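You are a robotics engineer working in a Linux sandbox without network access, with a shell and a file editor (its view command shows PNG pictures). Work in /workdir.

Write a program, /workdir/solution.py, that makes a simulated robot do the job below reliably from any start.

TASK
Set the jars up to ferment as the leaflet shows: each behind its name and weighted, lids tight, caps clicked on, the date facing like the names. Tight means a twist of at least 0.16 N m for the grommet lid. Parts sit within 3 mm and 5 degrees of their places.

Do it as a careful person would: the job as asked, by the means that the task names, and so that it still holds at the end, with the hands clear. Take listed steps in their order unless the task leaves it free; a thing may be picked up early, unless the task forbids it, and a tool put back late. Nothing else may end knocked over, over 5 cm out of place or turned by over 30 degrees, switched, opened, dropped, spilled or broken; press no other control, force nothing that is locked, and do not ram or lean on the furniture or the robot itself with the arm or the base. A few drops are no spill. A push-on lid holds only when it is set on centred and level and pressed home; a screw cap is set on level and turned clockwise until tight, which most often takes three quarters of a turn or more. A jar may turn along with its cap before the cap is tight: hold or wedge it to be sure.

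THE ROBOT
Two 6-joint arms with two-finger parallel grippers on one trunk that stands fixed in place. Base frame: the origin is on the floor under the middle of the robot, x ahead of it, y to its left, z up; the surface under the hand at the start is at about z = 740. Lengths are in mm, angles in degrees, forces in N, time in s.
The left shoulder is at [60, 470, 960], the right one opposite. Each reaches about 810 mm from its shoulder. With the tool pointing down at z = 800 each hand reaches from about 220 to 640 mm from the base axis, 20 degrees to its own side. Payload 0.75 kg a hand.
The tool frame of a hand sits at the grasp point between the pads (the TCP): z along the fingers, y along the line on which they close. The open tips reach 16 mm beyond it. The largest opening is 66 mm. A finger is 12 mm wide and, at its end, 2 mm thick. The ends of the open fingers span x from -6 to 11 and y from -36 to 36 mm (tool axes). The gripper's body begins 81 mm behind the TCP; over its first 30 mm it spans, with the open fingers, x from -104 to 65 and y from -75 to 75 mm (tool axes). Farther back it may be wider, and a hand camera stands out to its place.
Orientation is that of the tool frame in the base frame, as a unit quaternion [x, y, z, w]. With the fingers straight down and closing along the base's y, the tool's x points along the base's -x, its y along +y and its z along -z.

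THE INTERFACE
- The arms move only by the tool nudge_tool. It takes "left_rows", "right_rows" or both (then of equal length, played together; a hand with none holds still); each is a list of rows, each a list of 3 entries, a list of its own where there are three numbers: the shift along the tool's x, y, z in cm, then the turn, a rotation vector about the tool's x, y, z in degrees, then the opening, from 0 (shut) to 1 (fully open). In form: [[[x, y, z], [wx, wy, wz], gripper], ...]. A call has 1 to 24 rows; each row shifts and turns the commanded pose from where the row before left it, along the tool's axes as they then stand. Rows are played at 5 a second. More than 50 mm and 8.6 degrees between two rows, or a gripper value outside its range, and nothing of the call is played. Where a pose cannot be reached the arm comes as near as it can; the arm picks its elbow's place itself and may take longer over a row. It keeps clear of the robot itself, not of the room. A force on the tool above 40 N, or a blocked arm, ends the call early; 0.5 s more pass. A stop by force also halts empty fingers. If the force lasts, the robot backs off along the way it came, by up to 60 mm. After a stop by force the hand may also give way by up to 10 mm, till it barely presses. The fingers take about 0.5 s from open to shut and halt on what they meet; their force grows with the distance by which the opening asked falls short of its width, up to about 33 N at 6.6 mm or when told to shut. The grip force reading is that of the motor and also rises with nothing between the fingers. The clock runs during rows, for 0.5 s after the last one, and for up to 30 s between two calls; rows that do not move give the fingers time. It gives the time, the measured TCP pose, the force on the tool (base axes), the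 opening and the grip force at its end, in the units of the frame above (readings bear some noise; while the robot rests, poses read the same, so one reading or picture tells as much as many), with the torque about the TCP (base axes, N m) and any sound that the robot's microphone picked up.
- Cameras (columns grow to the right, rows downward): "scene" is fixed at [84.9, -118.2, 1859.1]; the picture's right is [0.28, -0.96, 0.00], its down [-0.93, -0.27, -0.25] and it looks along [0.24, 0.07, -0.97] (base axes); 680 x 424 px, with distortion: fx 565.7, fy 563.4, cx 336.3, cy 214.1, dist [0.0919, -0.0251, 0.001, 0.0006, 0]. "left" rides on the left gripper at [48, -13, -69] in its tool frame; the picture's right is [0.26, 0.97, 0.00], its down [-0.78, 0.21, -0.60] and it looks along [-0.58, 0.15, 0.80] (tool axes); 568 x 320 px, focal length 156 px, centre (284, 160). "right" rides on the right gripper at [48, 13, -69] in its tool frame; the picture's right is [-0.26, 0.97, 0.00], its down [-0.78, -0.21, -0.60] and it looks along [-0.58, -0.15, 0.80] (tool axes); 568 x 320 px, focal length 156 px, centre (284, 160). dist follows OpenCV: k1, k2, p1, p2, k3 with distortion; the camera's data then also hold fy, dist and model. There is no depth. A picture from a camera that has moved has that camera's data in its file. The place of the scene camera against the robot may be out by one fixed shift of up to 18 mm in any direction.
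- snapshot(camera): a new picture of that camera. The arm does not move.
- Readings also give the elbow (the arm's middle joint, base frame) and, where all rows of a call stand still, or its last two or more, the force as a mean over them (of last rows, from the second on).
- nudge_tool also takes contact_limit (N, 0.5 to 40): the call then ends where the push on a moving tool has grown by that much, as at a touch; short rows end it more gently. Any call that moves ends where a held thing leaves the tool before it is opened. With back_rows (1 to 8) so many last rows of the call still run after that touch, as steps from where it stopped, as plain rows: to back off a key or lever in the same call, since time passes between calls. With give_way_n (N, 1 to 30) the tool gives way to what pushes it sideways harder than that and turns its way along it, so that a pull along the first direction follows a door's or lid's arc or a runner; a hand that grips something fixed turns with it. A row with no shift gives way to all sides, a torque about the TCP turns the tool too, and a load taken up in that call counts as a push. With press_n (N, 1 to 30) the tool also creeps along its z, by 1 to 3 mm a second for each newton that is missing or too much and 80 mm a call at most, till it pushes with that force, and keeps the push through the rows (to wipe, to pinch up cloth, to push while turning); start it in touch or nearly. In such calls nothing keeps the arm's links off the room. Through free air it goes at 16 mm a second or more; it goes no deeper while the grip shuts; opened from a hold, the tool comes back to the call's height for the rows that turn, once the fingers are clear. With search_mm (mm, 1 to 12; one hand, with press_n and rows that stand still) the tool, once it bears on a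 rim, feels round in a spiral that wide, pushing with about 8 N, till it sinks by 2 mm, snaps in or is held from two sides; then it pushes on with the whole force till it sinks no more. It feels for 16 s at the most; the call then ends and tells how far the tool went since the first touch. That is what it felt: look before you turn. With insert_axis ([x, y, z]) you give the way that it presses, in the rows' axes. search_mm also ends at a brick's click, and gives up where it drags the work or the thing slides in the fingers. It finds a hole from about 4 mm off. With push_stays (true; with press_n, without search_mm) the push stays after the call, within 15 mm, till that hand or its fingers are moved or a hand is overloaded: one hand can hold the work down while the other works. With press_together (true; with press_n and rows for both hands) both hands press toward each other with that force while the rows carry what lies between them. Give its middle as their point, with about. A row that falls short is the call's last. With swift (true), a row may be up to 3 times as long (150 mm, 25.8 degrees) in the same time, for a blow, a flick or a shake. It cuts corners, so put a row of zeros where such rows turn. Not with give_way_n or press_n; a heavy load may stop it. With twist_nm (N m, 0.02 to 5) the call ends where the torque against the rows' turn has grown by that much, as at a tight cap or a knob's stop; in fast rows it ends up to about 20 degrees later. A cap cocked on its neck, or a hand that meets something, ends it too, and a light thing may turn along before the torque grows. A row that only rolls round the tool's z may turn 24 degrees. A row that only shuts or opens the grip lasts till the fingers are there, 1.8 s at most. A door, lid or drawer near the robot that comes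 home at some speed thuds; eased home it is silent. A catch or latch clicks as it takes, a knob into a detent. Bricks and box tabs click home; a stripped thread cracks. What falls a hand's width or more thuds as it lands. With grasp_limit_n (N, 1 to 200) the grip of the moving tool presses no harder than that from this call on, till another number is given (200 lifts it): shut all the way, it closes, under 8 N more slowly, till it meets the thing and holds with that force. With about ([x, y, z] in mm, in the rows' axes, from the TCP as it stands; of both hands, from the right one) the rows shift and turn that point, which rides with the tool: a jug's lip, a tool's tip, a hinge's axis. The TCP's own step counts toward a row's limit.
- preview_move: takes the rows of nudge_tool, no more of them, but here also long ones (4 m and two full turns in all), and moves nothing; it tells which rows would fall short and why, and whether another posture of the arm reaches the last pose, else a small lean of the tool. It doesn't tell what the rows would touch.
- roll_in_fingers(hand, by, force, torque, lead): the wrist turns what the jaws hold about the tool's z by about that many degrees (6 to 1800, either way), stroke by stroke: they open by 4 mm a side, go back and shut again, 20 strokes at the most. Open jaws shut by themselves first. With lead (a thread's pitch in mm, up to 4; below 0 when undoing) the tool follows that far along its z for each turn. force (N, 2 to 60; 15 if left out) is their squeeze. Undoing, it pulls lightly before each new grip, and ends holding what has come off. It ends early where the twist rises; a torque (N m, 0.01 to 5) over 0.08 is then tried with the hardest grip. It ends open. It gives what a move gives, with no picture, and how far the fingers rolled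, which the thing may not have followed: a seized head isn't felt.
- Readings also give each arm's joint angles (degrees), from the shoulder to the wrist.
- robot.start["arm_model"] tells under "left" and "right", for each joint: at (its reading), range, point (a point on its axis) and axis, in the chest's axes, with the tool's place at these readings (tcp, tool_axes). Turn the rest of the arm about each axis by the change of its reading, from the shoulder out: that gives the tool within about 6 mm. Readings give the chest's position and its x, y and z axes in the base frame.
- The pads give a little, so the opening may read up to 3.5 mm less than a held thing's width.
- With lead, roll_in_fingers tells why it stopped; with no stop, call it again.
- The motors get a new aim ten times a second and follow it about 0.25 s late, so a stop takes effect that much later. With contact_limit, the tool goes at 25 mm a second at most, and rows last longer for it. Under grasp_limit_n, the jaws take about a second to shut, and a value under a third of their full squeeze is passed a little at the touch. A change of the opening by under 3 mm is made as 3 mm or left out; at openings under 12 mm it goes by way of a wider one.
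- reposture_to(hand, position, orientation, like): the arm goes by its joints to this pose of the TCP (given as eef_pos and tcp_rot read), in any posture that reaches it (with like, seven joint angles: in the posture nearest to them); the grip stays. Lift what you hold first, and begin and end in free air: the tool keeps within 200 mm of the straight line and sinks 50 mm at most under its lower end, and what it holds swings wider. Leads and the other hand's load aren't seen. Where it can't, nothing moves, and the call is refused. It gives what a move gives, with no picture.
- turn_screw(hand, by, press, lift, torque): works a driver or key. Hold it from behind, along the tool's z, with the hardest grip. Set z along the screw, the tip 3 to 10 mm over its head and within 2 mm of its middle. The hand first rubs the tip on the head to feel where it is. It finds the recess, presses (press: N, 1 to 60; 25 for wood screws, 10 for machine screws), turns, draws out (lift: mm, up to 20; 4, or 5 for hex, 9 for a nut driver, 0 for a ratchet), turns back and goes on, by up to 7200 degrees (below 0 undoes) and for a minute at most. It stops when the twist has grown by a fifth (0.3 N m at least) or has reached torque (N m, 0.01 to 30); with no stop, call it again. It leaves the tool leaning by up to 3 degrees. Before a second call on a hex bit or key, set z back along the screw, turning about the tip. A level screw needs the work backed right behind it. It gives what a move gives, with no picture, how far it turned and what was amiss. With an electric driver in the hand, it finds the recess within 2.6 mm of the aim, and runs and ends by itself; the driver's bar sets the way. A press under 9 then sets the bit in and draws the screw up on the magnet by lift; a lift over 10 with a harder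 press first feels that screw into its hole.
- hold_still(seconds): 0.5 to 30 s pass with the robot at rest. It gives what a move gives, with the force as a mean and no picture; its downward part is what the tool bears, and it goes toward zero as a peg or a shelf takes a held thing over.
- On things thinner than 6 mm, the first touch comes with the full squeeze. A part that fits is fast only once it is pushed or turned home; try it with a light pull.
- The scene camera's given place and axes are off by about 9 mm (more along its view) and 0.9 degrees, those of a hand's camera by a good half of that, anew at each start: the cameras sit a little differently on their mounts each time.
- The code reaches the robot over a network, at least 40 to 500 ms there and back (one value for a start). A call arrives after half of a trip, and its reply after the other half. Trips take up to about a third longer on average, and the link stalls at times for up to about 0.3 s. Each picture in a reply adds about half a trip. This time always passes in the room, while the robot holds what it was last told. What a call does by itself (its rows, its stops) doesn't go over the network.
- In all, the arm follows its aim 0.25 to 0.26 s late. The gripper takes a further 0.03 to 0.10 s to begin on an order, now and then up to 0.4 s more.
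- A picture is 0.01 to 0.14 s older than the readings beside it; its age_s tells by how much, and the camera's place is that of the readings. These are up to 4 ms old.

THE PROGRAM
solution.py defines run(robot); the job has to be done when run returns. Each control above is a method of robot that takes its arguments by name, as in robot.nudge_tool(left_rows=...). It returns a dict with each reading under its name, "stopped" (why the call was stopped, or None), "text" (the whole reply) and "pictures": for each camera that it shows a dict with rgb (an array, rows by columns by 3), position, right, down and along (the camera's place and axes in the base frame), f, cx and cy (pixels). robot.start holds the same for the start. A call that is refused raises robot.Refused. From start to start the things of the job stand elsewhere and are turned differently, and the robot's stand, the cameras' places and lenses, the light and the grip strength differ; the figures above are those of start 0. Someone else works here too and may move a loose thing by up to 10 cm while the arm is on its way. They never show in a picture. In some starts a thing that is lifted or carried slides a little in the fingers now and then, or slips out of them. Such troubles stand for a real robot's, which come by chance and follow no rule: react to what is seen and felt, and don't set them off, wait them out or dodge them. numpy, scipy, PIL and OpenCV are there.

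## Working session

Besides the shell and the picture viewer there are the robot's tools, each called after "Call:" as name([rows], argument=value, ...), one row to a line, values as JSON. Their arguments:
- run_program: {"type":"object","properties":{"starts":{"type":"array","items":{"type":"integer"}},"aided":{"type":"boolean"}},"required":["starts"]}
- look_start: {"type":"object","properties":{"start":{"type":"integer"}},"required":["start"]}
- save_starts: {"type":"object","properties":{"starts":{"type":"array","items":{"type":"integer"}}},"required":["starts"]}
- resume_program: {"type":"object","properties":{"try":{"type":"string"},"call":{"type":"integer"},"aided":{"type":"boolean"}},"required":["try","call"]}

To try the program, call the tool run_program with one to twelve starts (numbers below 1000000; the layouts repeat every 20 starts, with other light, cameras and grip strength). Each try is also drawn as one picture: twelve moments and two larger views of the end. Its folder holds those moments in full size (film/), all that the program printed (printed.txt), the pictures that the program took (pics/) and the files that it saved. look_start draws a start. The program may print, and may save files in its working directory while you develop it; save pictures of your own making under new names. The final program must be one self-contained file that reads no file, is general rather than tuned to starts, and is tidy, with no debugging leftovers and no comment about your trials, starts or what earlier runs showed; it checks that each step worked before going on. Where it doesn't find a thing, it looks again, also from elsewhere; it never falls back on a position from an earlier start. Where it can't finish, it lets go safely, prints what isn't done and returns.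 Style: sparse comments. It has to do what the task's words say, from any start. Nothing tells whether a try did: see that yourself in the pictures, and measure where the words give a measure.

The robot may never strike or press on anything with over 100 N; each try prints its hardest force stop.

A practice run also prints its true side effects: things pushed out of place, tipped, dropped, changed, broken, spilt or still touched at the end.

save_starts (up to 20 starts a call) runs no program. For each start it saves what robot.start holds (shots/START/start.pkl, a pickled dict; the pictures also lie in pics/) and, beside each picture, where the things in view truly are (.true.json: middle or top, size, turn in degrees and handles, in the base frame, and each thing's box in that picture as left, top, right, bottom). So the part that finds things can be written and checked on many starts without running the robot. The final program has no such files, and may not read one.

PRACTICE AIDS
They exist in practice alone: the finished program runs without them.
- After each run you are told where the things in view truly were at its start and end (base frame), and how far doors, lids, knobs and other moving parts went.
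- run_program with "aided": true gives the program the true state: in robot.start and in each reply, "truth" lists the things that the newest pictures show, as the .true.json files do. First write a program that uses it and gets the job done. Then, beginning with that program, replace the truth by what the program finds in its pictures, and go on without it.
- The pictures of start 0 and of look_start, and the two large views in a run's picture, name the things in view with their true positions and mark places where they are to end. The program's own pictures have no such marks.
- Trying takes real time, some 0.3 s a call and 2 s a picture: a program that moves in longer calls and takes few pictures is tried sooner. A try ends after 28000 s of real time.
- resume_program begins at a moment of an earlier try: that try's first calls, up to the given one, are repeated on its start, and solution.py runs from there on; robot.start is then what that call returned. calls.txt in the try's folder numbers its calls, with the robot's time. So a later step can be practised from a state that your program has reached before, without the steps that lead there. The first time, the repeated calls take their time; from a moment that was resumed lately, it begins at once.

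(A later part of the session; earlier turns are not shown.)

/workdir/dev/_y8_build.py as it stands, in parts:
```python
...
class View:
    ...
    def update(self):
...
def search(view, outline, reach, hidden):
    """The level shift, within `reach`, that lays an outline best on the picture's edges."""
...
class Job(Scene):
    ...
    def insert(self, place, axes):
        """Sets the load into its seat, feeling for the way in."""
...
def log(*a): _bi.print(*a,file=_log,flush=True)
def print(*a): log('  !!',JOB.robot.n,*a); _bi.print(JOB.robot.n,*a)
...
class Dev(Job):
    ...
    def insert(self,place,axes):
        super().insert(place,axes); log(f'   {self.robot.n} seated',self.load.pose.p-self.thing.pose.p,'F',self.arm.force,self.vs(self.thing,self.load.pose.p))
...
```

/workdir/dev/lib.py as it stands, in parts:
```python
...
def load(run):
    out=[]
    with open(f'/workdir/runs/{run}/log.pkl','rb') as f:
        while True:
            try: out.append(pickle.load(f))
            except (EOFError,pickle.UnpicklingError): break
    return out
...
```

```bash
cd /workdir; grep TRIAL runs/042_start1049/log.txt; cat dev/n2.py
```

```text
TRIAL False off[2. 0.] e[ 0.2 -0.  -0.2] F8 T[ 2.8 -0.3  0.5] 1/0 y-112.0 | tw e[-0.2 -1.7 -0. ] F4 T[ 2.6 -1.7  0.5] 1/0 y-112.0 | tw e[-0.6 -0.6 -0.1] F2 T[ 2.  -0.9  0.5] 1/0 y-112.0 | tw e[-1.2 -0.5 -0. ] F-0 T[ 2.  -0.9  0.5] 0/0 y-112.0
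TRIAL True off[-1.7  1. ] e[ 2.  -0.1 -0.7] F10 T[-0.6  0.8 -1.5] 1/1 y-111.0 | tw e[-0.4 -0.3 -5.8] F0 T[-0.8 -0.6 -5.5] 0/0 y-61.0
TRIAL True off[ 1.  -1.7] e[-0.3 -0.7 -0.3] F9 T[-0.3 -2.8  0.5] 1/0 y-61.0 | tw e[-0.   3.5 -0.2] F6 T[0.2 1.4 0.5] 1/0 y-60.0 | tw e[-0.9  2.4 -5.1] F-1 T[-0.8 -0.6 -4.5] 0/0 y-59.0
TRIAL True off[0. 2.] e[-0.2  0.1 -0.8] F6 T[-1.2  1.6 -0.5] 1/0 y-1.0 | tw e[-0.7 -0.1 -5.6] F-2 T[-0.6  0.8 -5.5] 0/0 y49.0
TRIAL True off[-1.  -1.7] e[ 0.5 -0.1 -0.5] F11 T[-0.9 -2.  -0.5] 0/0 y49.0 | tw e[-0.6  2.5 -6.1] F-0 T[ 0.   0.  -5.5] 0/0 y79.0
TRIAL False off[1.7 1. ] e[ 1.3  0.3 -0.4] F10 T[4.4 0.9 0.5] 0/0 y79.0 | tw e[ 1.   6.9 -0.1] F3 T[4.4 7.3 0.5] 0/0 y79.0 | tw e[-0.  -3.1 -0.4] F3 T[ 2.5 -3.1  0.5] 0/0 y79.0 | tw e[ 0.9  6.2 -0. ] F5 T[3.  7.5 0.5] 0/0 y79.0
TRIAL True off[-2.  0.] e[ 0.1  0.  -4. ] F2 T[-1.4  0.2 -3.5] 1/0 y79.0
TRIAL False off[ 1.7 -1. ] e[ 0.1  0.2 -0.2] F6 T[ 3.3 -2.5  0.5] 1/0 y140.0 | tw e[ 1.4  8.1 -0.2] F5 T[5.  6.5 0.5] 1/0 y141.0 | tw e[-1.   0.3 -0.2] F4 T[ 2.6 -1.7  0.5] 1/0 y141.0 | tw e[ 1.3  7.4 -0.2] F5 T[4.9 5.1 0.5] 0/0 y141.0
TRIAL True off[-1.   1.7] e[ 1.5 -0.1 -0.4] F4 T[-1.2  1.6 -0.5] 1/0 y141.0 | tw e[ 2.  -0.4 -5.6] F1 T[ 0.   0.  -5.5] 0/0 y-167.0
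TRIAL False off[ 0. -2.] e[ 0.4 -0.6  0.2] F6 T[-1.1 -3.4  0.5] 1/0 y-168.0 | tw e[1.  1.5 0.2] F0 T[-0.3 -2.8  0.5] 1/0 y-167.0 | tw e[ 0.4 -2.   0.1] F3 T[-0.5 -4.2  0.5] 1/0 y-168.0 | tw e[1.2 3.8 0.3] F-0 T[ 0.3 -3.6  0.5] 1/0 y-168.0
TRIAL True off[1.  1.7] e[ 0.6  0.6 -0.4] F9 T[-0.5  2.2 -0.5] 1/0 y-168.0 | tw e[-0.2  7.2  0. ] F6 T[-0.3 10.   0.5] 1/0 y-166.0 | tw e[-1.2 -1.3 -2.5] F-0 T[-0.6  0.8 -2.5] 1/0 y-167.0 | tw e[-0.1 -0.2 -5.4] F1 T[-0.8 -0.6 -5.5] 1/1 y-111.0
TRIAL True off[-1.7 -1. ] e[ 1.1 -0.3  0.4] F6 T[-2.4 -1.9  0.5] 2/0 y-111.0 | tw e[ 1.4  2.1 -5.6] F0 T[-0.8 -0.6 -5.5] 1/1 y-74.0
import glob,re,sys,collections,numpy as np
S=collections.defaultdict(list)
for f in sorted(glob.glob('/workdir/runs/0*_start*/log.txt')):
    r=f.split('/')[-2]
    if r[:3] not in sys.argv[1:]: continue
    kind=None
    for l in open(f):
        if l.startswith('=='): kind=l.split()[2]; S[kind].append([0,r])
        elif l.strip().startswith('peck'): S[kind][-1][0]+=1
for k,v in S.items():
    n=np.array([a for a,_ in v]); print(k,len(n),'mean',n.mean().round(1),'pct50/75/90',np.percentile(n,[50,75,90]),sorted(v)[-5:])
```

```bash
cd /workdir; grep -l "cannot get there" runs/*/printed.txt; cat runs/039_start1043/printed.txt | head -20; sed -n '715,760p' runs/039_start1043/calls.txt | cut -c1-150; cat dev/n7.py dev/m1.py
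```

```text
runs/024_start33/printed.txt
runs/024_start44/printed.txt
runs/027_start33/printed.txt
runs/039_start1049/printed.txt
stopped in row 1 (right hand): the held thing left the tool; the commanded pose is now the measured one.
the cap does not stand where it was set.
the cap was not found.
the cap is not where it was.
no arm can bring the cap to its place.
the cap was not found.
no arm can bring the cap to its place.
the cap was not found.
the cap was not found.
Giving up: the cap could not be fitted. Not done: cap (left pocket), cap (middle pocket), cap (right pocket).
715 1033.3 s nudge_tool
716 1033.4 s snapshot
717 1035.6 s nudge_tool
718 1036.4 s nudge_tool
719 1036.5 s snapshot
720 1039.3 s nudge_tool
721 1040.1 s nudge_tool
722 1040.1 s snapshot
723 1042.4 s nudge_tool
724 1047.2 s nudge_tool
725 1048.0 s nudge_tool
726 1048.0 s snapshot
727 1050.3 s nudge_tool
728 1051.0 s nudge_tool
729 1051.1 s snapshot
730 1053.1 s nudge_tool
731 1053.9 s nudge_tool
732 1053.9 s snapshot
733 1056.6 s nudge_tool
734 1057.3 s nudge_tool
735 1057.4 s snapshot
736 1059.3 s nudge_tool
737 1060.3 s nudge_tool
738 1064.7 s nudge_tool
739 1064.7 s snapshot
740 1066.0 s nudge_tool
741 1066.0 s snapshot
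742 1067.2 s nudge_tool
743 1067.3 s snapshot
744 1068.5 s nudge_tool
745 1074.2 s nudge_tool
746 1076.3 s nudge_tool
747 1079.7 s nudge_tool
748 1080.5 s nudge_tool
749 1080.6 s snapshot
750 1082.6 s nudge_tool
751 1083.4 s nudge_tool
752 1083.4 s snapshot
753 1085.5 s nudge_tool
754 1086.2 s nudge_tool
755 1086.3 s snapshot
756 1088.6 s nudge_tool
757 1089.4 s nudge_tool
758 1089.4 s snapshot
759 1091.8 s nudge_tool
760 1092.6 s nudge_tool
"""n7.py run : calibration of an unaided run -> dev/_cal.py"""
exec(open('/workdir/dev/replay.py').read().split("if __name__")[0])
job=replay_survey(sys.argv[1])
B=lambda b:(b.pose.p,b.pose.R,b.half_x,b.half_y,b.radius,b.top)
S=dict(caddy=(job.caddy.p,job.caddy.R),mat=B(job.mat),fixtures=[B(b) for b in job.fixtures],things=[(t.kind.name,t.pose.p,t.pose.R,t.hue,t.place) for t in job.things],arms=[dict(errors=a.errors,sightings=a.sightings) for a in job.arms])
open('/workdir/dev/_cal.py','w').write('\nCAL=%r\n'%pickle.dumps(S))
import sys; sys.path.insert(0,'/workdir/dev')
from lib import *
run=sys.argv[1]; a,b=map(int,sys.argv[2:4]); h=sys.argv[4]
n=0; ims=[]
for name,kw,r in load(run):
    if name in('note','start','refused'): continue
    n+=1
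    if a<=n<=b:
        if name=='snapshot':
            t=[ (x['name'],x.get('centre'),x.get('tilt')) for x in r.get('truth',[]) if sys.argv[5] in x['name']]
            print(n,'snap',t); ims.append(r['pictures'][h]['rgb'][...,::-1])
        else:
            print(n,r[h+'_eef_pos'],'open',r[h+'_opening'],r[h+'_finger_force'],'F',r[h+'_contact_force'],r['stopped'],[l for l in r['text'].split('\n') if 'heard' in l])
while len(ims)%2: ims.append(ims[0]*0)
cv2.imwrite('/workdir/view/t.png',np.vstack([np.hstack(ims[i:i+2]) for i in range(0,len(ims),2)]))
```

```bash
cd /workdir; cat dev/n4.py; python dev/n4.py 039_start1043 600 760 2>&1 | head -70; cat dev/m3.py; cat runs/039_start1043/printed.txt | tail -30 | cut -c1-200
```

```text
import sys,glob,json,numpy as np
fs=sorted(glob.glob(f'/workdir/runs/{sys.argv[1]}/pics/*.png'),key=lambda f:int(f.split('/')[-1].split('_')[0]))
a,b=int(sys.argv[2]),int(sys.argv[3])
print(' | '.join(f"{k}:{f.split('/')[-1][:-4]} {np.round(json.load(open(f[:-3]+'json'))['position']).astype(int).tolist()}".replace('right','r').replace('left','l').replace(', ',',') for k,f in list(enumerate(fs))[a:b]))

"""m3.py run first count [cols] : montage of the program's pictures from the first-th (negative from the end)"""
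import sys,glob,cv2,numpy as np
fs=sorted(glob.glob(f'/workdir/runs/{sys.argv[1]}/pics/*.png'),key=lambda f:int(f.split('/')[-1].split('_')[0]))
a=int(sys.argv[2])%len(fs); fs=fs[a:a+int(sys.argv[3])]; c=int(sys.argv[4]) if len(sys.argv)>4 else 3
ims=[cv2.resize(cv2.rotate(cv2.imread(f),cv2.ROTATE_180),(568,320)) for f in fs]
for i,f in zip(ims,fs): cv2.putText(i,f.split('/')[-1],(3,20),0,.7,(0,255,255),2)
while len(ims)%c: ims.append(ims[0]*0)
s=min(1,1250/568/c)
cv2.imwrite('/workdir/view/t.png',cv2.resize(np.vstack([np.hstack(ims[i:i+c]) for i in range(0,len(ims),c)]),None,fx=s,fy=s,interpolation=cv2.INTER_AREA))
stopped in row 1 (right hand): the held thing left the tool; the commanded pose is now the measured one.
the cap does not stand where it was set.
the cap was not found.
the cap is not where it was.
no arm can bring the cap to its place.
the cap was not found.
no arm can bring the cap to its place.
the cap was not found.
the cap was not found.
Giving up: the cap could not be fitted. Not done: cap (left pocket), cap (middle pocket), cap (right pocket).
```

```bash
cd /workdir; python dev/n4.py 039_start1043 75 125; sed -n '660,715p' runs/039_start1043/calls.txt | awk '{printf "%s:%s:%s ", $1,$2,substr($4,1,1)}'; grep -c snapshot runs/039_start1043/calls.txt; head -715 runs/039_start1043/calls.txt | grep -c snapshot
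```

```text
75:423_l [380,86,867] | 76:435_l [251,-10,977] | 77:454_l [338,23,974] | 78:460_l [313,-1,980] | 79:462_l [313,-2,974] | 80:485_l [313,83,972] | 81:489_l [395,168,875] | 82:491_l [395,166,868] | 83:500_l [259,87,972] | 84:519_l [343,128,977] | 85:525_l [321,103,981] | 86:527_l [319,103,972] | 87:549_l [315,187,975] | 88:555_r [364,-165,889] | 89:557_r [366,-164,883] | 90:565_r [293,72,993] | 91:577_r [252,84,962] | 92:581_r [252,84,998] | 93:586_r [403,-268,915] | 94:588_r [405,-268,909] | 95:596_r [299,-8,1020] | 96:607_r [258,12,986] | 97:611_r [258,12,1024] | 98:615_r [412,-339,919] | 99:618_r [412,-339,912] | 100:626_r [300,-100,1020] | 101:639_r [260,-78,989] | 102:643_r [261,-78,1020] | 103:646_r [275,-243,839] | 104:648_r [276,-246,834] | 105:657_r [259,87,1011] | 106:684_r [252,88,1031] | 107:712_r [252,88,1016] | 108:740_r [254,89,1026] | 109:742_r [249,90,1042] | 110:744_r [243,93,1040] | 111:749_r [254,90,1025] | 112:751_r [247,89,1040] | 113:753_r [241,92,1041] | 114:759_l [342,269,1068] | 115:762_l [264,190,1068] | 116:765_l [157,200,1066] | 117:768_l [243,143,1069] | 118:771_l [336,297,1065] | 119:774_l [334,443,1064] | 120:777_l [243,325,1066] | 121:782_r [236,-48,1076] | 122:785_r [326,-201,1069] | 123:788_r [319,-343,1064] | 124:791_r [232,-229,1066]
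660:965.9:n 661:967.4:n 662:969.0:n 663:970.8:n 664:972.5:n 665:974.2:n 666:974.9:n 667:976.1:n 668:977.1:n 669:978.1:n 670:979.0:n 671:980.0:n 672:981.2:n 673:982.1:n 674:983.0:n 675:984.0:n 676:985.0:n 677:986.2:n 678:987.1:n 679:988.3:n 680:989.9:n 681:990.9:n 682:991.8:n 683:993.2:n 684:994.6:n 685:994.6:s 686:995.9:n 687:995.9:s 688:997.2:n 689:997.2:s 690:998.5:n 691:999.6:n 692:1000.5:n 693:1002.5:n 694:1002.5:s 695:1003.8:n 696:1003.8:s 697:1005.1:n 698:1005.1:s 699:1006.3:n 700:1012.1:n 701:1014.3:n 702:1018.9:n 703:1019.7:n 704:1019.7:s 705:1021.8:n 706:1022.5:n 707:1022.6:s 708:1024.4:n 709:1025.3:n 710:1025.3:s 711:1029.3:n 712:1030.1:n 713:1030.1:s 714:1032.6:n 715:1033.3:n 198
115
```

```bash
cd /workdir; python dev/m3.py 039_start1043 105 6 2; python dev/n7.py 039_start1043; sed -n '600,690p' runs/039_start1043/calls.txt | awk '{printf "%s:%s:%s ", $1,$2,substr($4,1,1)}'
```

```text
22 {'cap': 3, 'lid': 3, 'jar': 3, 'weight': 3, 'airlock': 3, 'slate': 1}
600:893.8:n 601:896.0:n 602:899.6:n 603:901.2:n 604:901.2:s 605:902.3:n 606:903.9:n 607:905.5:n 608:907.1:n 609:908.7:n 610:910.4:n 611:912.0:n 612:912.8:n 613:914.0:n 614:915.0:n 615:915.9:n 616:916.9:n 617:918.0:n 618:919.1:n 619:920.1:n 620:921.1:n 621:922.1:n 622:923.0:n 623:924.2:n 624:925.2:n 625:926.2:n 626:927.2:n 627:928.4:n 628:929.2:n 629:930.2:n 630:931.9:n 631:931.9:s 632:933.3:n 633:934.9:n 634:936.4:n 635:938.1:n 636:939.9:n 637:941.4:n 638:943.0:n 639:943.8:n 640:945.0:n 641:946.0:n 642:947.0:n 643:948.0:n 644:949.0:n 645:950.1:n 646:951.1:n 647:952.1:n 648:953.2:n 649:954.4:n 650:955.6:n 651:956.5:n 652:957.5:n 653:958.5:n 654:959.8:n 655:960.5:n 656:961.5:n 657:963.1:n 658:963.2:s 659:964.3:n 660:965.9:n 661:967.4:n 662:969.0:n 663:970.8:n 664:972.5:n 665:974.2:n 666:974.9:n 667:976.1:n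 668:977.1:n 669:978.1:n 670:979.0:n 671:980.0:n 672:981.2:n 673:982.1:n 674:983.0:n 675:984.0:n 676:985.0:n 677:986.2:n 678:987.1:n 679:988.3:n 680:989.9:n 681:990.9:n 682:991.8:n 683:993.2:n 684:994.6:n 685:994.6:s 686:995.9:n 687:995.9:s 688:997.2:n 689:997.2:s 690:998.5:n 
```

View /workdir/view/t.png

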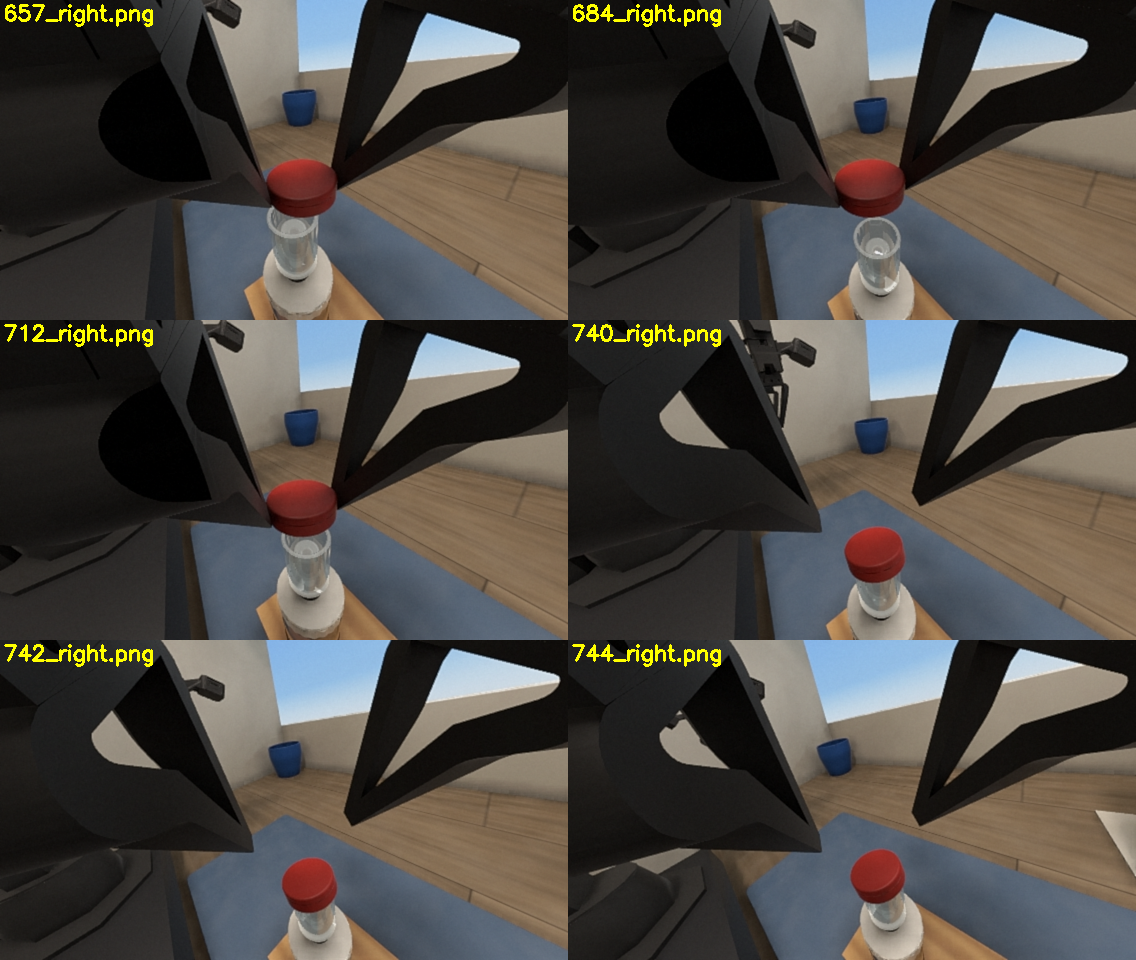

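```bash
cd /workdir; cat > dev/n8.py <<'E'
import glob,re,sys,collections,numpy as np
rows=[]
for f in sorted(glob.glob('/workdir/runs/0*_start*/log.txt')):
    r=f.split('/')[-2]
    if r[:3] not in sys.argv[2:]: continue
    kind=None
    for l in open(f):
        if l.startswith('=='): kind=l.split()[2]; rows.append(dict(r=r,kind=kind,n=0,tr=0,press=0,d=0,lean=0))
        elif not rows: continue
        elif l.strip().startswith('peck'): rows[-1]['n']+=1
        elif ' grasp ' in l and 'lean' in l:
            m=re.search(r'(left|right) lean (\S+) at \[(.*?)\] to \[(.*?)\]',l); p=np.array(m[4].split(),float)
            if p[2]>760 and rows[-1]['d']==0: rows[-1].update(d=np.hypot(p[0]-60,p[1]-(470 if m[1]=='left' else -470)),lean=float(m[2]),arm=m[1])
        elif '!!' in l: rows[-1]['tr']+=1
        elif l.strip().startswith('press'): rows[-1]['press']=max(rows[-1]['press'],float(l.split()[1]))
R=[x for x in rows if x['kind']==sys.argv[1] and x['n']]
for lo,hi in((0,450),(450,500),(500,550),(550,600),(600,640),(640,700),(700,800)):
    S=[x for x in R if lo<=x['d']<hi]
    if S: print(lo,hi,len(S),'leans',sorted(set(x['lean'] for x in S)),'pecks',np.mean([x['n'] for x in S]).round(1),sorted(x['n'] for x in S)[-4:],'troubles',sum(x['tr'] for x in S),'press',np.mean([x['press'] for x in S]).round(1))
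E
for k in cap airlock lid jar weight; do echo $k; python dev/n8.py $k 027 029 031 038 040; done
```

```text
cap
0 450 29 leans [0.0, 5.0] pecks 4.0 [5, 5, 11, 51] troubles 4 press 12.3
450 500 26 leans [0.0, 25.0] pecks 2.5 [3, 4, 6, 20] troubles 2 press 11.9
500 550 21 leans [0.0] pecks 1.6 [2, 3, 3, 4] troubles 0 press 12.9
550 600 16 leans [0.0, 5.0, 10.0, 15.0, 20.0] pecks 2.4 [3, 4, 6, 8] troubles 0 press 13.7
600 640 10 leans [15.0, 20.0] pecks 4.9 [2, 2, 2, 37] troubles 2 press 16.2
airlock
0 450 24 leans [0.0, 5.0] pecks 1.3 [2, 2, 4, 4] troubles 0 press 0.0
450 500 21 leans [0.0, 5.0] pecks 1.2 [1, 2, 2, 4] troubles 0 press 0.0
500 550 21 leans [0.0] pecks 2.2 [4, 7, 7, 7] troubles 0 press 0.0
550 600 16 leans [0.0, 5.0, 10.0] pecks 2.4 [4, 4, 5, 10] troubles 0 press 0.0
600 640 10 leans [20.0] pecks 1.5 [1, 2, 2, 4] troubles 0 press 0.0
640 700 5 leans [30.0] pecks 3.0 [1, 1, 4, 8] troubles 0 press 0.0
700 800 5 leans [40.0, 45.0] pecks 28.8 [1, 3, 9, 130] troubles 3 press 0.0
lid
0 450 31 leans [0.0] pecks 6.0 [19, 19, 22, 23] troubles 1 press 8.0
450 500 33 leans [0.0] pecks 2.9 [4, 4, 19, 25] troubles 7 press 8.0
500 550 31 leans [0.0] pecks 7.3 [16, 33, 44, 64] troubles 5 press 8.0
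550 600 8 leans [0.0] pecks 2.1 [1, 2, 2, 8] troubles 1 press 8.0
jar
0 450 26 leans [0.0, 5.0, 10.0] pecks 1.0 [1, 1, 1, 1] troubles 2 press 0.0
450 500 23 leans [0.0, 5.0, 20.0] pecks 1.0 [1, 1, 1, 1] troubles 6 press 0.0
500 550 18 leans [0.0] pecks 1.0 [1, 1, 1, 1] troubles 4 press 0.0
550 600 14 leans [0.0, 5.0] pecks 1.1 [1, 1, 1, 2] troubles 1 press 0.0
600 640 21 leans [15.0, 20.0] pecks 1.0 [1, 1, 1, 1] troubles 0 press 0.0
640 700 2 leans [20.0] pecks 1.0 [1, 1] troubles 0 press 0.0
weight
0 450 26 leans [0.0, 5.0, 10.0, 15.0] pecks 1.0 [1, 1, 1, 1] troubles 0 press 0.0
450 500 25 leans [0.0, 5.0, 10.0] pecks 1.0 [1, 1, 1, 1] troubles 1 press 0.0
500 550 19 leans [0.0, 5.0, 10.0, 15.0] pecks 1.0 [1, 1, 1, 1] troubles 0 press 0.0
550 600 14 leans [0.0, 5.0] pecks 1.0 [1, 1, 1, 1] troubles 1 press 0.0
600 640 21 leans [15.0] pecks 1.1 [1, 1, 1, 3] troubles 0 press 0.0
```

```bash
cd /workdir; cat dev/env.py | head -30; cat dev/replay.py | head -40; grep -h "grasp cap" runs/040_start1043/log.txt runs/038_start1011/log.txt runs/027_start33/log.txt | cut -c1-120; grep -A70 "== .* cap 0" runs/040_start1043/log.txt | cut -c1-140 | head -50
```

```text
import glob, sys, os
sys.path.insert(0,'/workdir/dev')
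from lib import load
exec(''.join(open(f).read() for f in sorted(glob.glob('/workdir/src/[a-y]*_*.py'))))
np.set_printoptions(precision=2,suppress=True,linewidth=200)
class Fake:
    def __init__(s,start): s.start=start
def noted_views(run):
    L=load(run); start=L[0][2]; out=[]; n=0
    for name,kw,r in L[1:]:
        if name=='note':
            if kw=='view':
                arm=Arm(Fake(start),r['arm']); arm.errors=r['errors']
                v=View(arm,pic,r['q'],r['opening']); v.note=r; v.n=n; v.truth=truth; out.append(v)
            continue
        if name=='refused': continue
        n+=1
        if name=='snapshot': pic=r['pictures'][kw['camera']]; truth=r.get('truth')
    return start,out
def big(v,centre,half,s,gamma=0.8):
    u=v.project(np.array(centre,float)).round().astype(int); x0,y0=u[0]-half,u[1]-half
    im=np.pad(v.rgb,((400,400),(400,400),(0,0)))[y0+400:y0+400+2*half,x0+400:x0+400+2*half]
    im=cv2.resize((255*(im/255)**gamma).astype(np.uint8)[...,::-1],None,fx=s,fy=s,interpolation=cv2.INTER_CUBIC)
    def dots(P,col=(0,255,255)):
        for p in (v.project(P)-[x0,y0]+.5)*s-.5: cv2.circle(im,tuple(np.int32(p.round())),1,col,-1)
    return im,dots
def tile(ims,n,out='/workdir/view/t.png'):
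    H=max(i.shape[0] for i in ims); W=max(i.shape[1] for i in ims)
    ims=[np.pad(i,((0,H-i.shape[0]),(0,W-i.shape[1]),(0,0))) for i in ims]
    while len(ims)%n: ims.append(np.zeros_like(ims[0]))
"""Replays the survey of a run from its saved pictures"""
exec(open('/workdir/dev/env.py').read())
import json,pickle
def replay_survey(run,stock=None):
    n=int(run.split('start')[1]); 
    p=f'/workdir/shots/{n}/start.pkl'
    start=pickle.load(open(p if os.path.exists(p) else '/workdir/shots/1035/start.pkl','rb'))
    fs=sorted(glob.glob(f'/workdir/runs/{run}/pics/*.png'),key=lambda f:int(f.split('/')[-1].split('_')[0]))[3:]
    class R(Fake):
        def snapshot(s,camera):
            f=fs.pop(0); assert camera in f,f
            j=json.load(open(f.replace('.png','.json'))); j['rgb']=cv2.imread(f)[...,::-1]; return {'pictures':{camera:j}}
    class J(Job):
        def take_stock(s,views):
            s.views=list(views); ok=super().take_stock(views)
            print(len(views),{k.name:len(s.loose(k)) for k in COUNTS}); return ok
    def play(self,commands): self.command=commands[-1]; self.q=self.aim.copy()
    Arm.play=play
    job=J(R(start))
    try: job.survey()
    except Trouble as t: print(t)
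    return job
if __name__=='__main__':
    job=replay_survey(sys.argv[1])
    for t in job.things: print(t,t.pose.p)
    pickle.dump(([(v.arm.name,v.q,v.opening,v.rgb.astype(np.uint8),v.lens) for v in job.views],{a.name:a.errors for a in job.arms},np.r_[job.caddy.p[:2],job.caddy.yaw]),open(f'/workdir/dev/_sv_{sys.argv[1]}.pkl','wb'))
  643 grasp cap right lean 5 at [ 248.1 -167.4  754. ] to [430.4  -0.2 754. ] trim [ 0.1  1.4 -0.4 -0.6  1.   0.1]
  670 grasp cap left lean 5 at [430.5  -0.7 754. ] to [290.1 150.9 924.8] trim [-0.1  1.   0.   0.1  0.9 -0.7]
  724 grasp cap right lean 10 at [ 248.6 -243.5  754. ] to [290.7  50.7 924.8] trim [ 0.1  1.1 -0.  -0.8  0.8 -0. ]
  758 grasp cap right lean 0 at [ 248.6 -318.6  754. ] to [292.6 -48.6 924.8] trim [ 0.1  1.7 -0.6 -0.2  1.1 -0. ]
  789 grasp cap right lean 5 at [ 251.4 -167.5  754. ] to [435.   -0.9 754. ] trim [-0.2  1.1 -0.3 -0.1  1.1 -0.3]
  813 grasp cap left lean 5 at [435.1   0.9 754. ] to [294.6 151.8 924.8] trim [ 0.   0.2  0.1 -0.3  1.1 -0. ]
  855 grasp cap right lean 10 at [ 251.4 -242.4  754. ] to [295.3  51.7 924.8] trim [-0.3  0.6  0.7 -0.2  0.4 -0.5]
  902 grasp cap right lean 0 at [ 253.  -342.7  754. ] to [296.3 -47.2 924.8] trim [-0.2  0.8  0.9 -0.1  0.1 -0.4]
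  1520 grasp cap right lean 25 at [ 350.1 -170.2  754. ] to [317.4 -73.5 754. ] trim [ 0.3  2.1 -1.5 -0.6  1.3  0.3]
  1563 grasp cap right lean 25 at [ 349.5 -172.   754. ] to [317.4 -73.5 754. ] trim [ 0.9  2.1 -0.4 -3.  -1.4  3. ]
  1610 grasp cap left lean 25 at [319.4 -71.6 754. ] to [515.7 106.3 754. ] trim [-0.1  0.6  0.3 -0.   1.2 -0.4]
  1636 grasp cap left lean 0 at [514.8 106.3 754. ] to [396.9 147.6 924.8] trim [-0.2  0.7  0.5 -0.4  0.8 -0.1]
  1668 grasp cap right lean 15 at [ 350.2 -246.1  754. ] to [395.2  46.9 924.8] trim [ 0.2  1.4 -0.6 -0.3  1.2  0.1]
  1968 grasp cap right lean 15 at [ 351.7 -244.5  754. ] to [396.1  47.6 924.8] trim [ 0.8  2.3 -0.6 -0.3  0.4  1.4]
  2007 grasp cap right lean 0 at [ 349.4 -320.6  754. ] to [395.5 -52.4 924.8] trim [ 0.6  3.  -3.  -0.6  1.2  0.9]
== 643 cap 0
  643 grasp cap right lean 5 at [ 248.1 -167.4  754. ] to [430.4  -0.2 754. ] trim [ 0.1  1.4 -0.4 -0.6  1.   0.1]
   646 locate cap 0.84 moved [-0.2 -2.6] e-t [-0.1 -1.   0. ] tilt 0
   648 locate cap 0.84 moved [ 0.  -0.3] e-t [-0.1 -1.3  0. ] tilt 0
   hold [ 0.2  0.  19.8] open 36.4
   661 held True shift [0.6 0.2 0.6] turn [ 0.8 -0.8  0. ] e-t [-1.7 -1.7  0.3] tilt 0 est 0.9
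   let go at [ 1.3 -0.6 -0.1] F [0.5 0.  7.2]
   670 locate cap 0.86 moved [-0.3  0.2] e-t [-1.9 -1.4  0. ] tilt 0
  670 grasp cap left lean 5 at [430.5  -0.7 754. ] to [290.1 150.9 924.8] trim [-0.1  1.   0.   0.1  0.9 -0.7]
   676 locate cap 0.92 moved [-0.  1.] e-t [-1.9 -0.4  0. ] tilt 0
   681 locate cap 0.93 moved [0.2 0.2] e-t [-1.7 -0.3  0. ] tilt 0
   hold [-0.5  0.  18.2] open 36.7
   692 held True shift [ 0.7 -0.2 -0.1] turn [ 0.4 -0.   0. ] e-t [ 0.3  0.9 -0.4] tilt 1 est 0.3
   692 locate airlock 0.74 moved [1.7 1. ] e-t [ 1.   0.7 -0.2] tilt 0
    peck False [ 0.6  1.7 -0.5] F 8.1 push 0.0 aim [0.2 0. ] 0.6
    peck False [ 1.  -1.3 -0.3] F 8.5 push 0.0 aim [0.2 0. ] 0.6
    peck False [ 1.3  1.7 -0.5] F 8.4 push 0.0 aim [0.2 0. ] 0.7
   708 held True shift [ 0.2  0.  -0. ] turn [-0.  -0.5 -0. ] e-t [ 0.  -0.  -0.6] tilt 1 est 0.5
   708 locate airlock 0.82 moved [ 0.3 -0.2] e-t [ 0.2  0.4 -0.2] tilt 0
    peck True [-0.6 -0.8 -4.5] F 0.5 push -1.5 aim [0.2 0. ] 0.9
   715 seated [-0.9  0.2 -0.7] F [-0.5  1.2  6. ] e-t [ 0.5  0.4 -0.9] tilt 1
    press 6 [-0.9  0.3 -1. ] [-1.7  0.7 12.2] False
    press 9 [-1.1  0.4 -1.2] [-1.1  0.7 14.7] False
    press 12 [-0.7  0.7 -1.9] [-1.7  1.1 17.5] True
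    press 6 [-0.5  0.8 -1.8] [-1.4  1.2 11.5] True
    press 1 [-0.3  0.6 -1.7] [-1.5  2.1  5.1] True
   let go at [-0.3  0.6 -1.7] F [-1.5  2.1  5.1]
   724 locate cap 0.92 moved [-0.1 -0.4] e-t [-0.   0.7  0.8] tilt 0
== 724 cap 1
  724 grasp cap right lean 10 at [ 248.6 -243.5  754. ] to [290.7  50.7 924.8] trim [ 0.1  1.1 -0.  -0.8  0.8 -0. ]
   730 locate cap 0.91 moved [ 0.2 -2. ] e-t [ 0.4 -1.6  0. ] tilt 0
   733 locate cap 0.90 moved [-0.1  0.2] e-t [ 0.2 -1.4  0. ] tilt 0
   hold [ 2.7  0.  19.5] open 36.9
   741 held True shift [0.4 0.2 1.1] turn [-0.3  0.9 -0. ] e-t [-1.1 -0.3 -0. ] tilt 1 est 2.0
   741 locate airlock 0.73 moved [0.5 0.4] e-t [-0.  -0.1 -0.2] tilt 0
    peck False [ 2.   1.  -0.8] F 7.1 push 0.0 aim [0.2 0. ] 0.6
    peck True [-0.1  0.6 -5.4] F 2.4 push -1.5 aim [0.2 0. ] 1.0
   752 seated [ 0.5  1.5 -0.2] F [0.7 2.  7. ] e-t [-0.4 -0.4 -0.4] tilt 4
    press 6 [-0.4 -0.2 -1.9] [-0.4 -1.7  9.3] True
    press 1 [-0.3  0.  -1.8] [ 0.2 -1.6  5.3] True
   let go at [-0.3  0.  -1.8] F [ 0.2 -1.6  5.3]
   758 locate cap 0.93 moved [ 0.1 -0.4] e-t [-0.7  0.2  0.8] tilt 0
== 758 cap 2
  758 grasp cap right lean 0 at [ 248.6 -318.6  754. ] to [292.6 -48.6 924.8] trim [ 0.1  1.7 -0.6 -0.2  1.1 -0. ]
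   762 locate cap 0.88 moved [-0.7 -0.5] e-t [-0.8 -0.1  0. ] tilt 0
   764 locate cap 0.84 moved [0.2 0. ] e-t [-0.5 -0.1  0. ] tilt 0
   hold [-0.7  0.  18.5] open 36.7
   772 held True shift [-0.3  0.1  1. ] turn [0.2 0.2 0. ] e-t [-0.2  0.7  0. ] tilt 1 est 1.0
   772 locate airlock 0.66 moved [ 0.5 -0.2] e-t [ 0.6 -0.  -0.2] tilt 0
    peck False [ 1.5  2.  -0.3] F 7.7 push 0.0 aim [0.2 0. ] 0.6
```

```bash
cd /workdir; cat > dev/n9.py <<'E'
import sys,glob; sys.path.insert(0,'/workdir/dev')
from lib import *
for f in sorted(glob.glob('/workdir/runs/0*_start*/log.pkl')):
    run=f.split('/')[-2]
    if run[:3] not in sys.argv[1:]: continue
    Q=np.array([r[h+'_joint angles'] for name,kw,r in load(run) if name=='nudge_tool' for h in('left','right')])
    print(run,Q.min(0).round().astype(int),Q.max(0).round().astype(int))
print(load(run)[0][2]['arm_model']['left'].keys(),load(run)[0][2]['arm_model']['left']['range'])
E
python dev/n9.py 038 040 031; cat dev/ed.py
```

```text
031_start109 [ -16  -21    0   28  -30   22 -162] [ 72  65   0 135  21 104 160]
031_start119 [  -6  -21    0   33  -32   14 -158] [ 77  57   0 154  21 105 170]
031_start122 [  -6  -20    0   24  -31   19 -165] [ 76  65   0 143  19 106 156]
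031_start128 [  -6  -21    0   14  -29   21 -169] [ 78  64   0 152  25 111 158]
031_start133 [  -7  -21    0   27  -54   10 -163] [ 68  64   0 132  52 106 170]
031_start138 [  -6  -20    0   36  -31   16 -159] [ 81  58   0 155  30 107 166]
038_start1005 [  -7  -21    0   27  -24   15 -162] [ 79  62   0 151  54 107 168]
038_start1011 [  -7  -20    0   29  -41   21 -165] [ 77  63   0 148  25 103 166]
038_start1016 [ -34  -43    0   34  -30   16 -168] [ 76  58   0 151  21 104 159]
038_start1035 [  -7  -21    0   17  -26   15 -168] [ 65  63   0 133  23 111 168]
038_start104 [  -6  -21    0   26  -27   16 -159] [ 66  61   0 135  49 110 168]
038_start109 [ -16  -21    0   21  -30   22 -169] [ 71  60   0 136  21 104 160]
038_start122 [  -6  -20    0   23  -31   20 -165] [ 71  63   0 143  19 105 164]
038_start133 [  -7  -21    0   15  -55   10 -164] [ 69  63   0 133  55 106 170]
040_start1041 [  -8  -30    0   16  -28   22 -165] [ 70  59   0 144  22 109 168]
040_start1043 [  -6  -21    0   30  -42   22 -160] [ 80  62   0 146  22 107 170]
040_start1049 [ -16  -21    0   21  -30   22 -161] [ 63  64   0 135  21 103 160]
dict_keys(['at', 'range', 'point', 'axis', 'slides', 'tcp', 'tool_axes']) [[-175.0, 175.0], [-104.0, 70.0], [0.0, 0.0], [2.0, 178.0], [-175.0, 175.0], [-105.0, 126.0], [-175.0, 175.0]]
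def edit(path, pairs):
    path='/workdir/'+path; s=open(path).read()
    for a,b in pairs:
        assert s.count(a)==1,(path,a,s.count(a))
        s=s.replace(a,b)
    open(path,'w').write(s)
```

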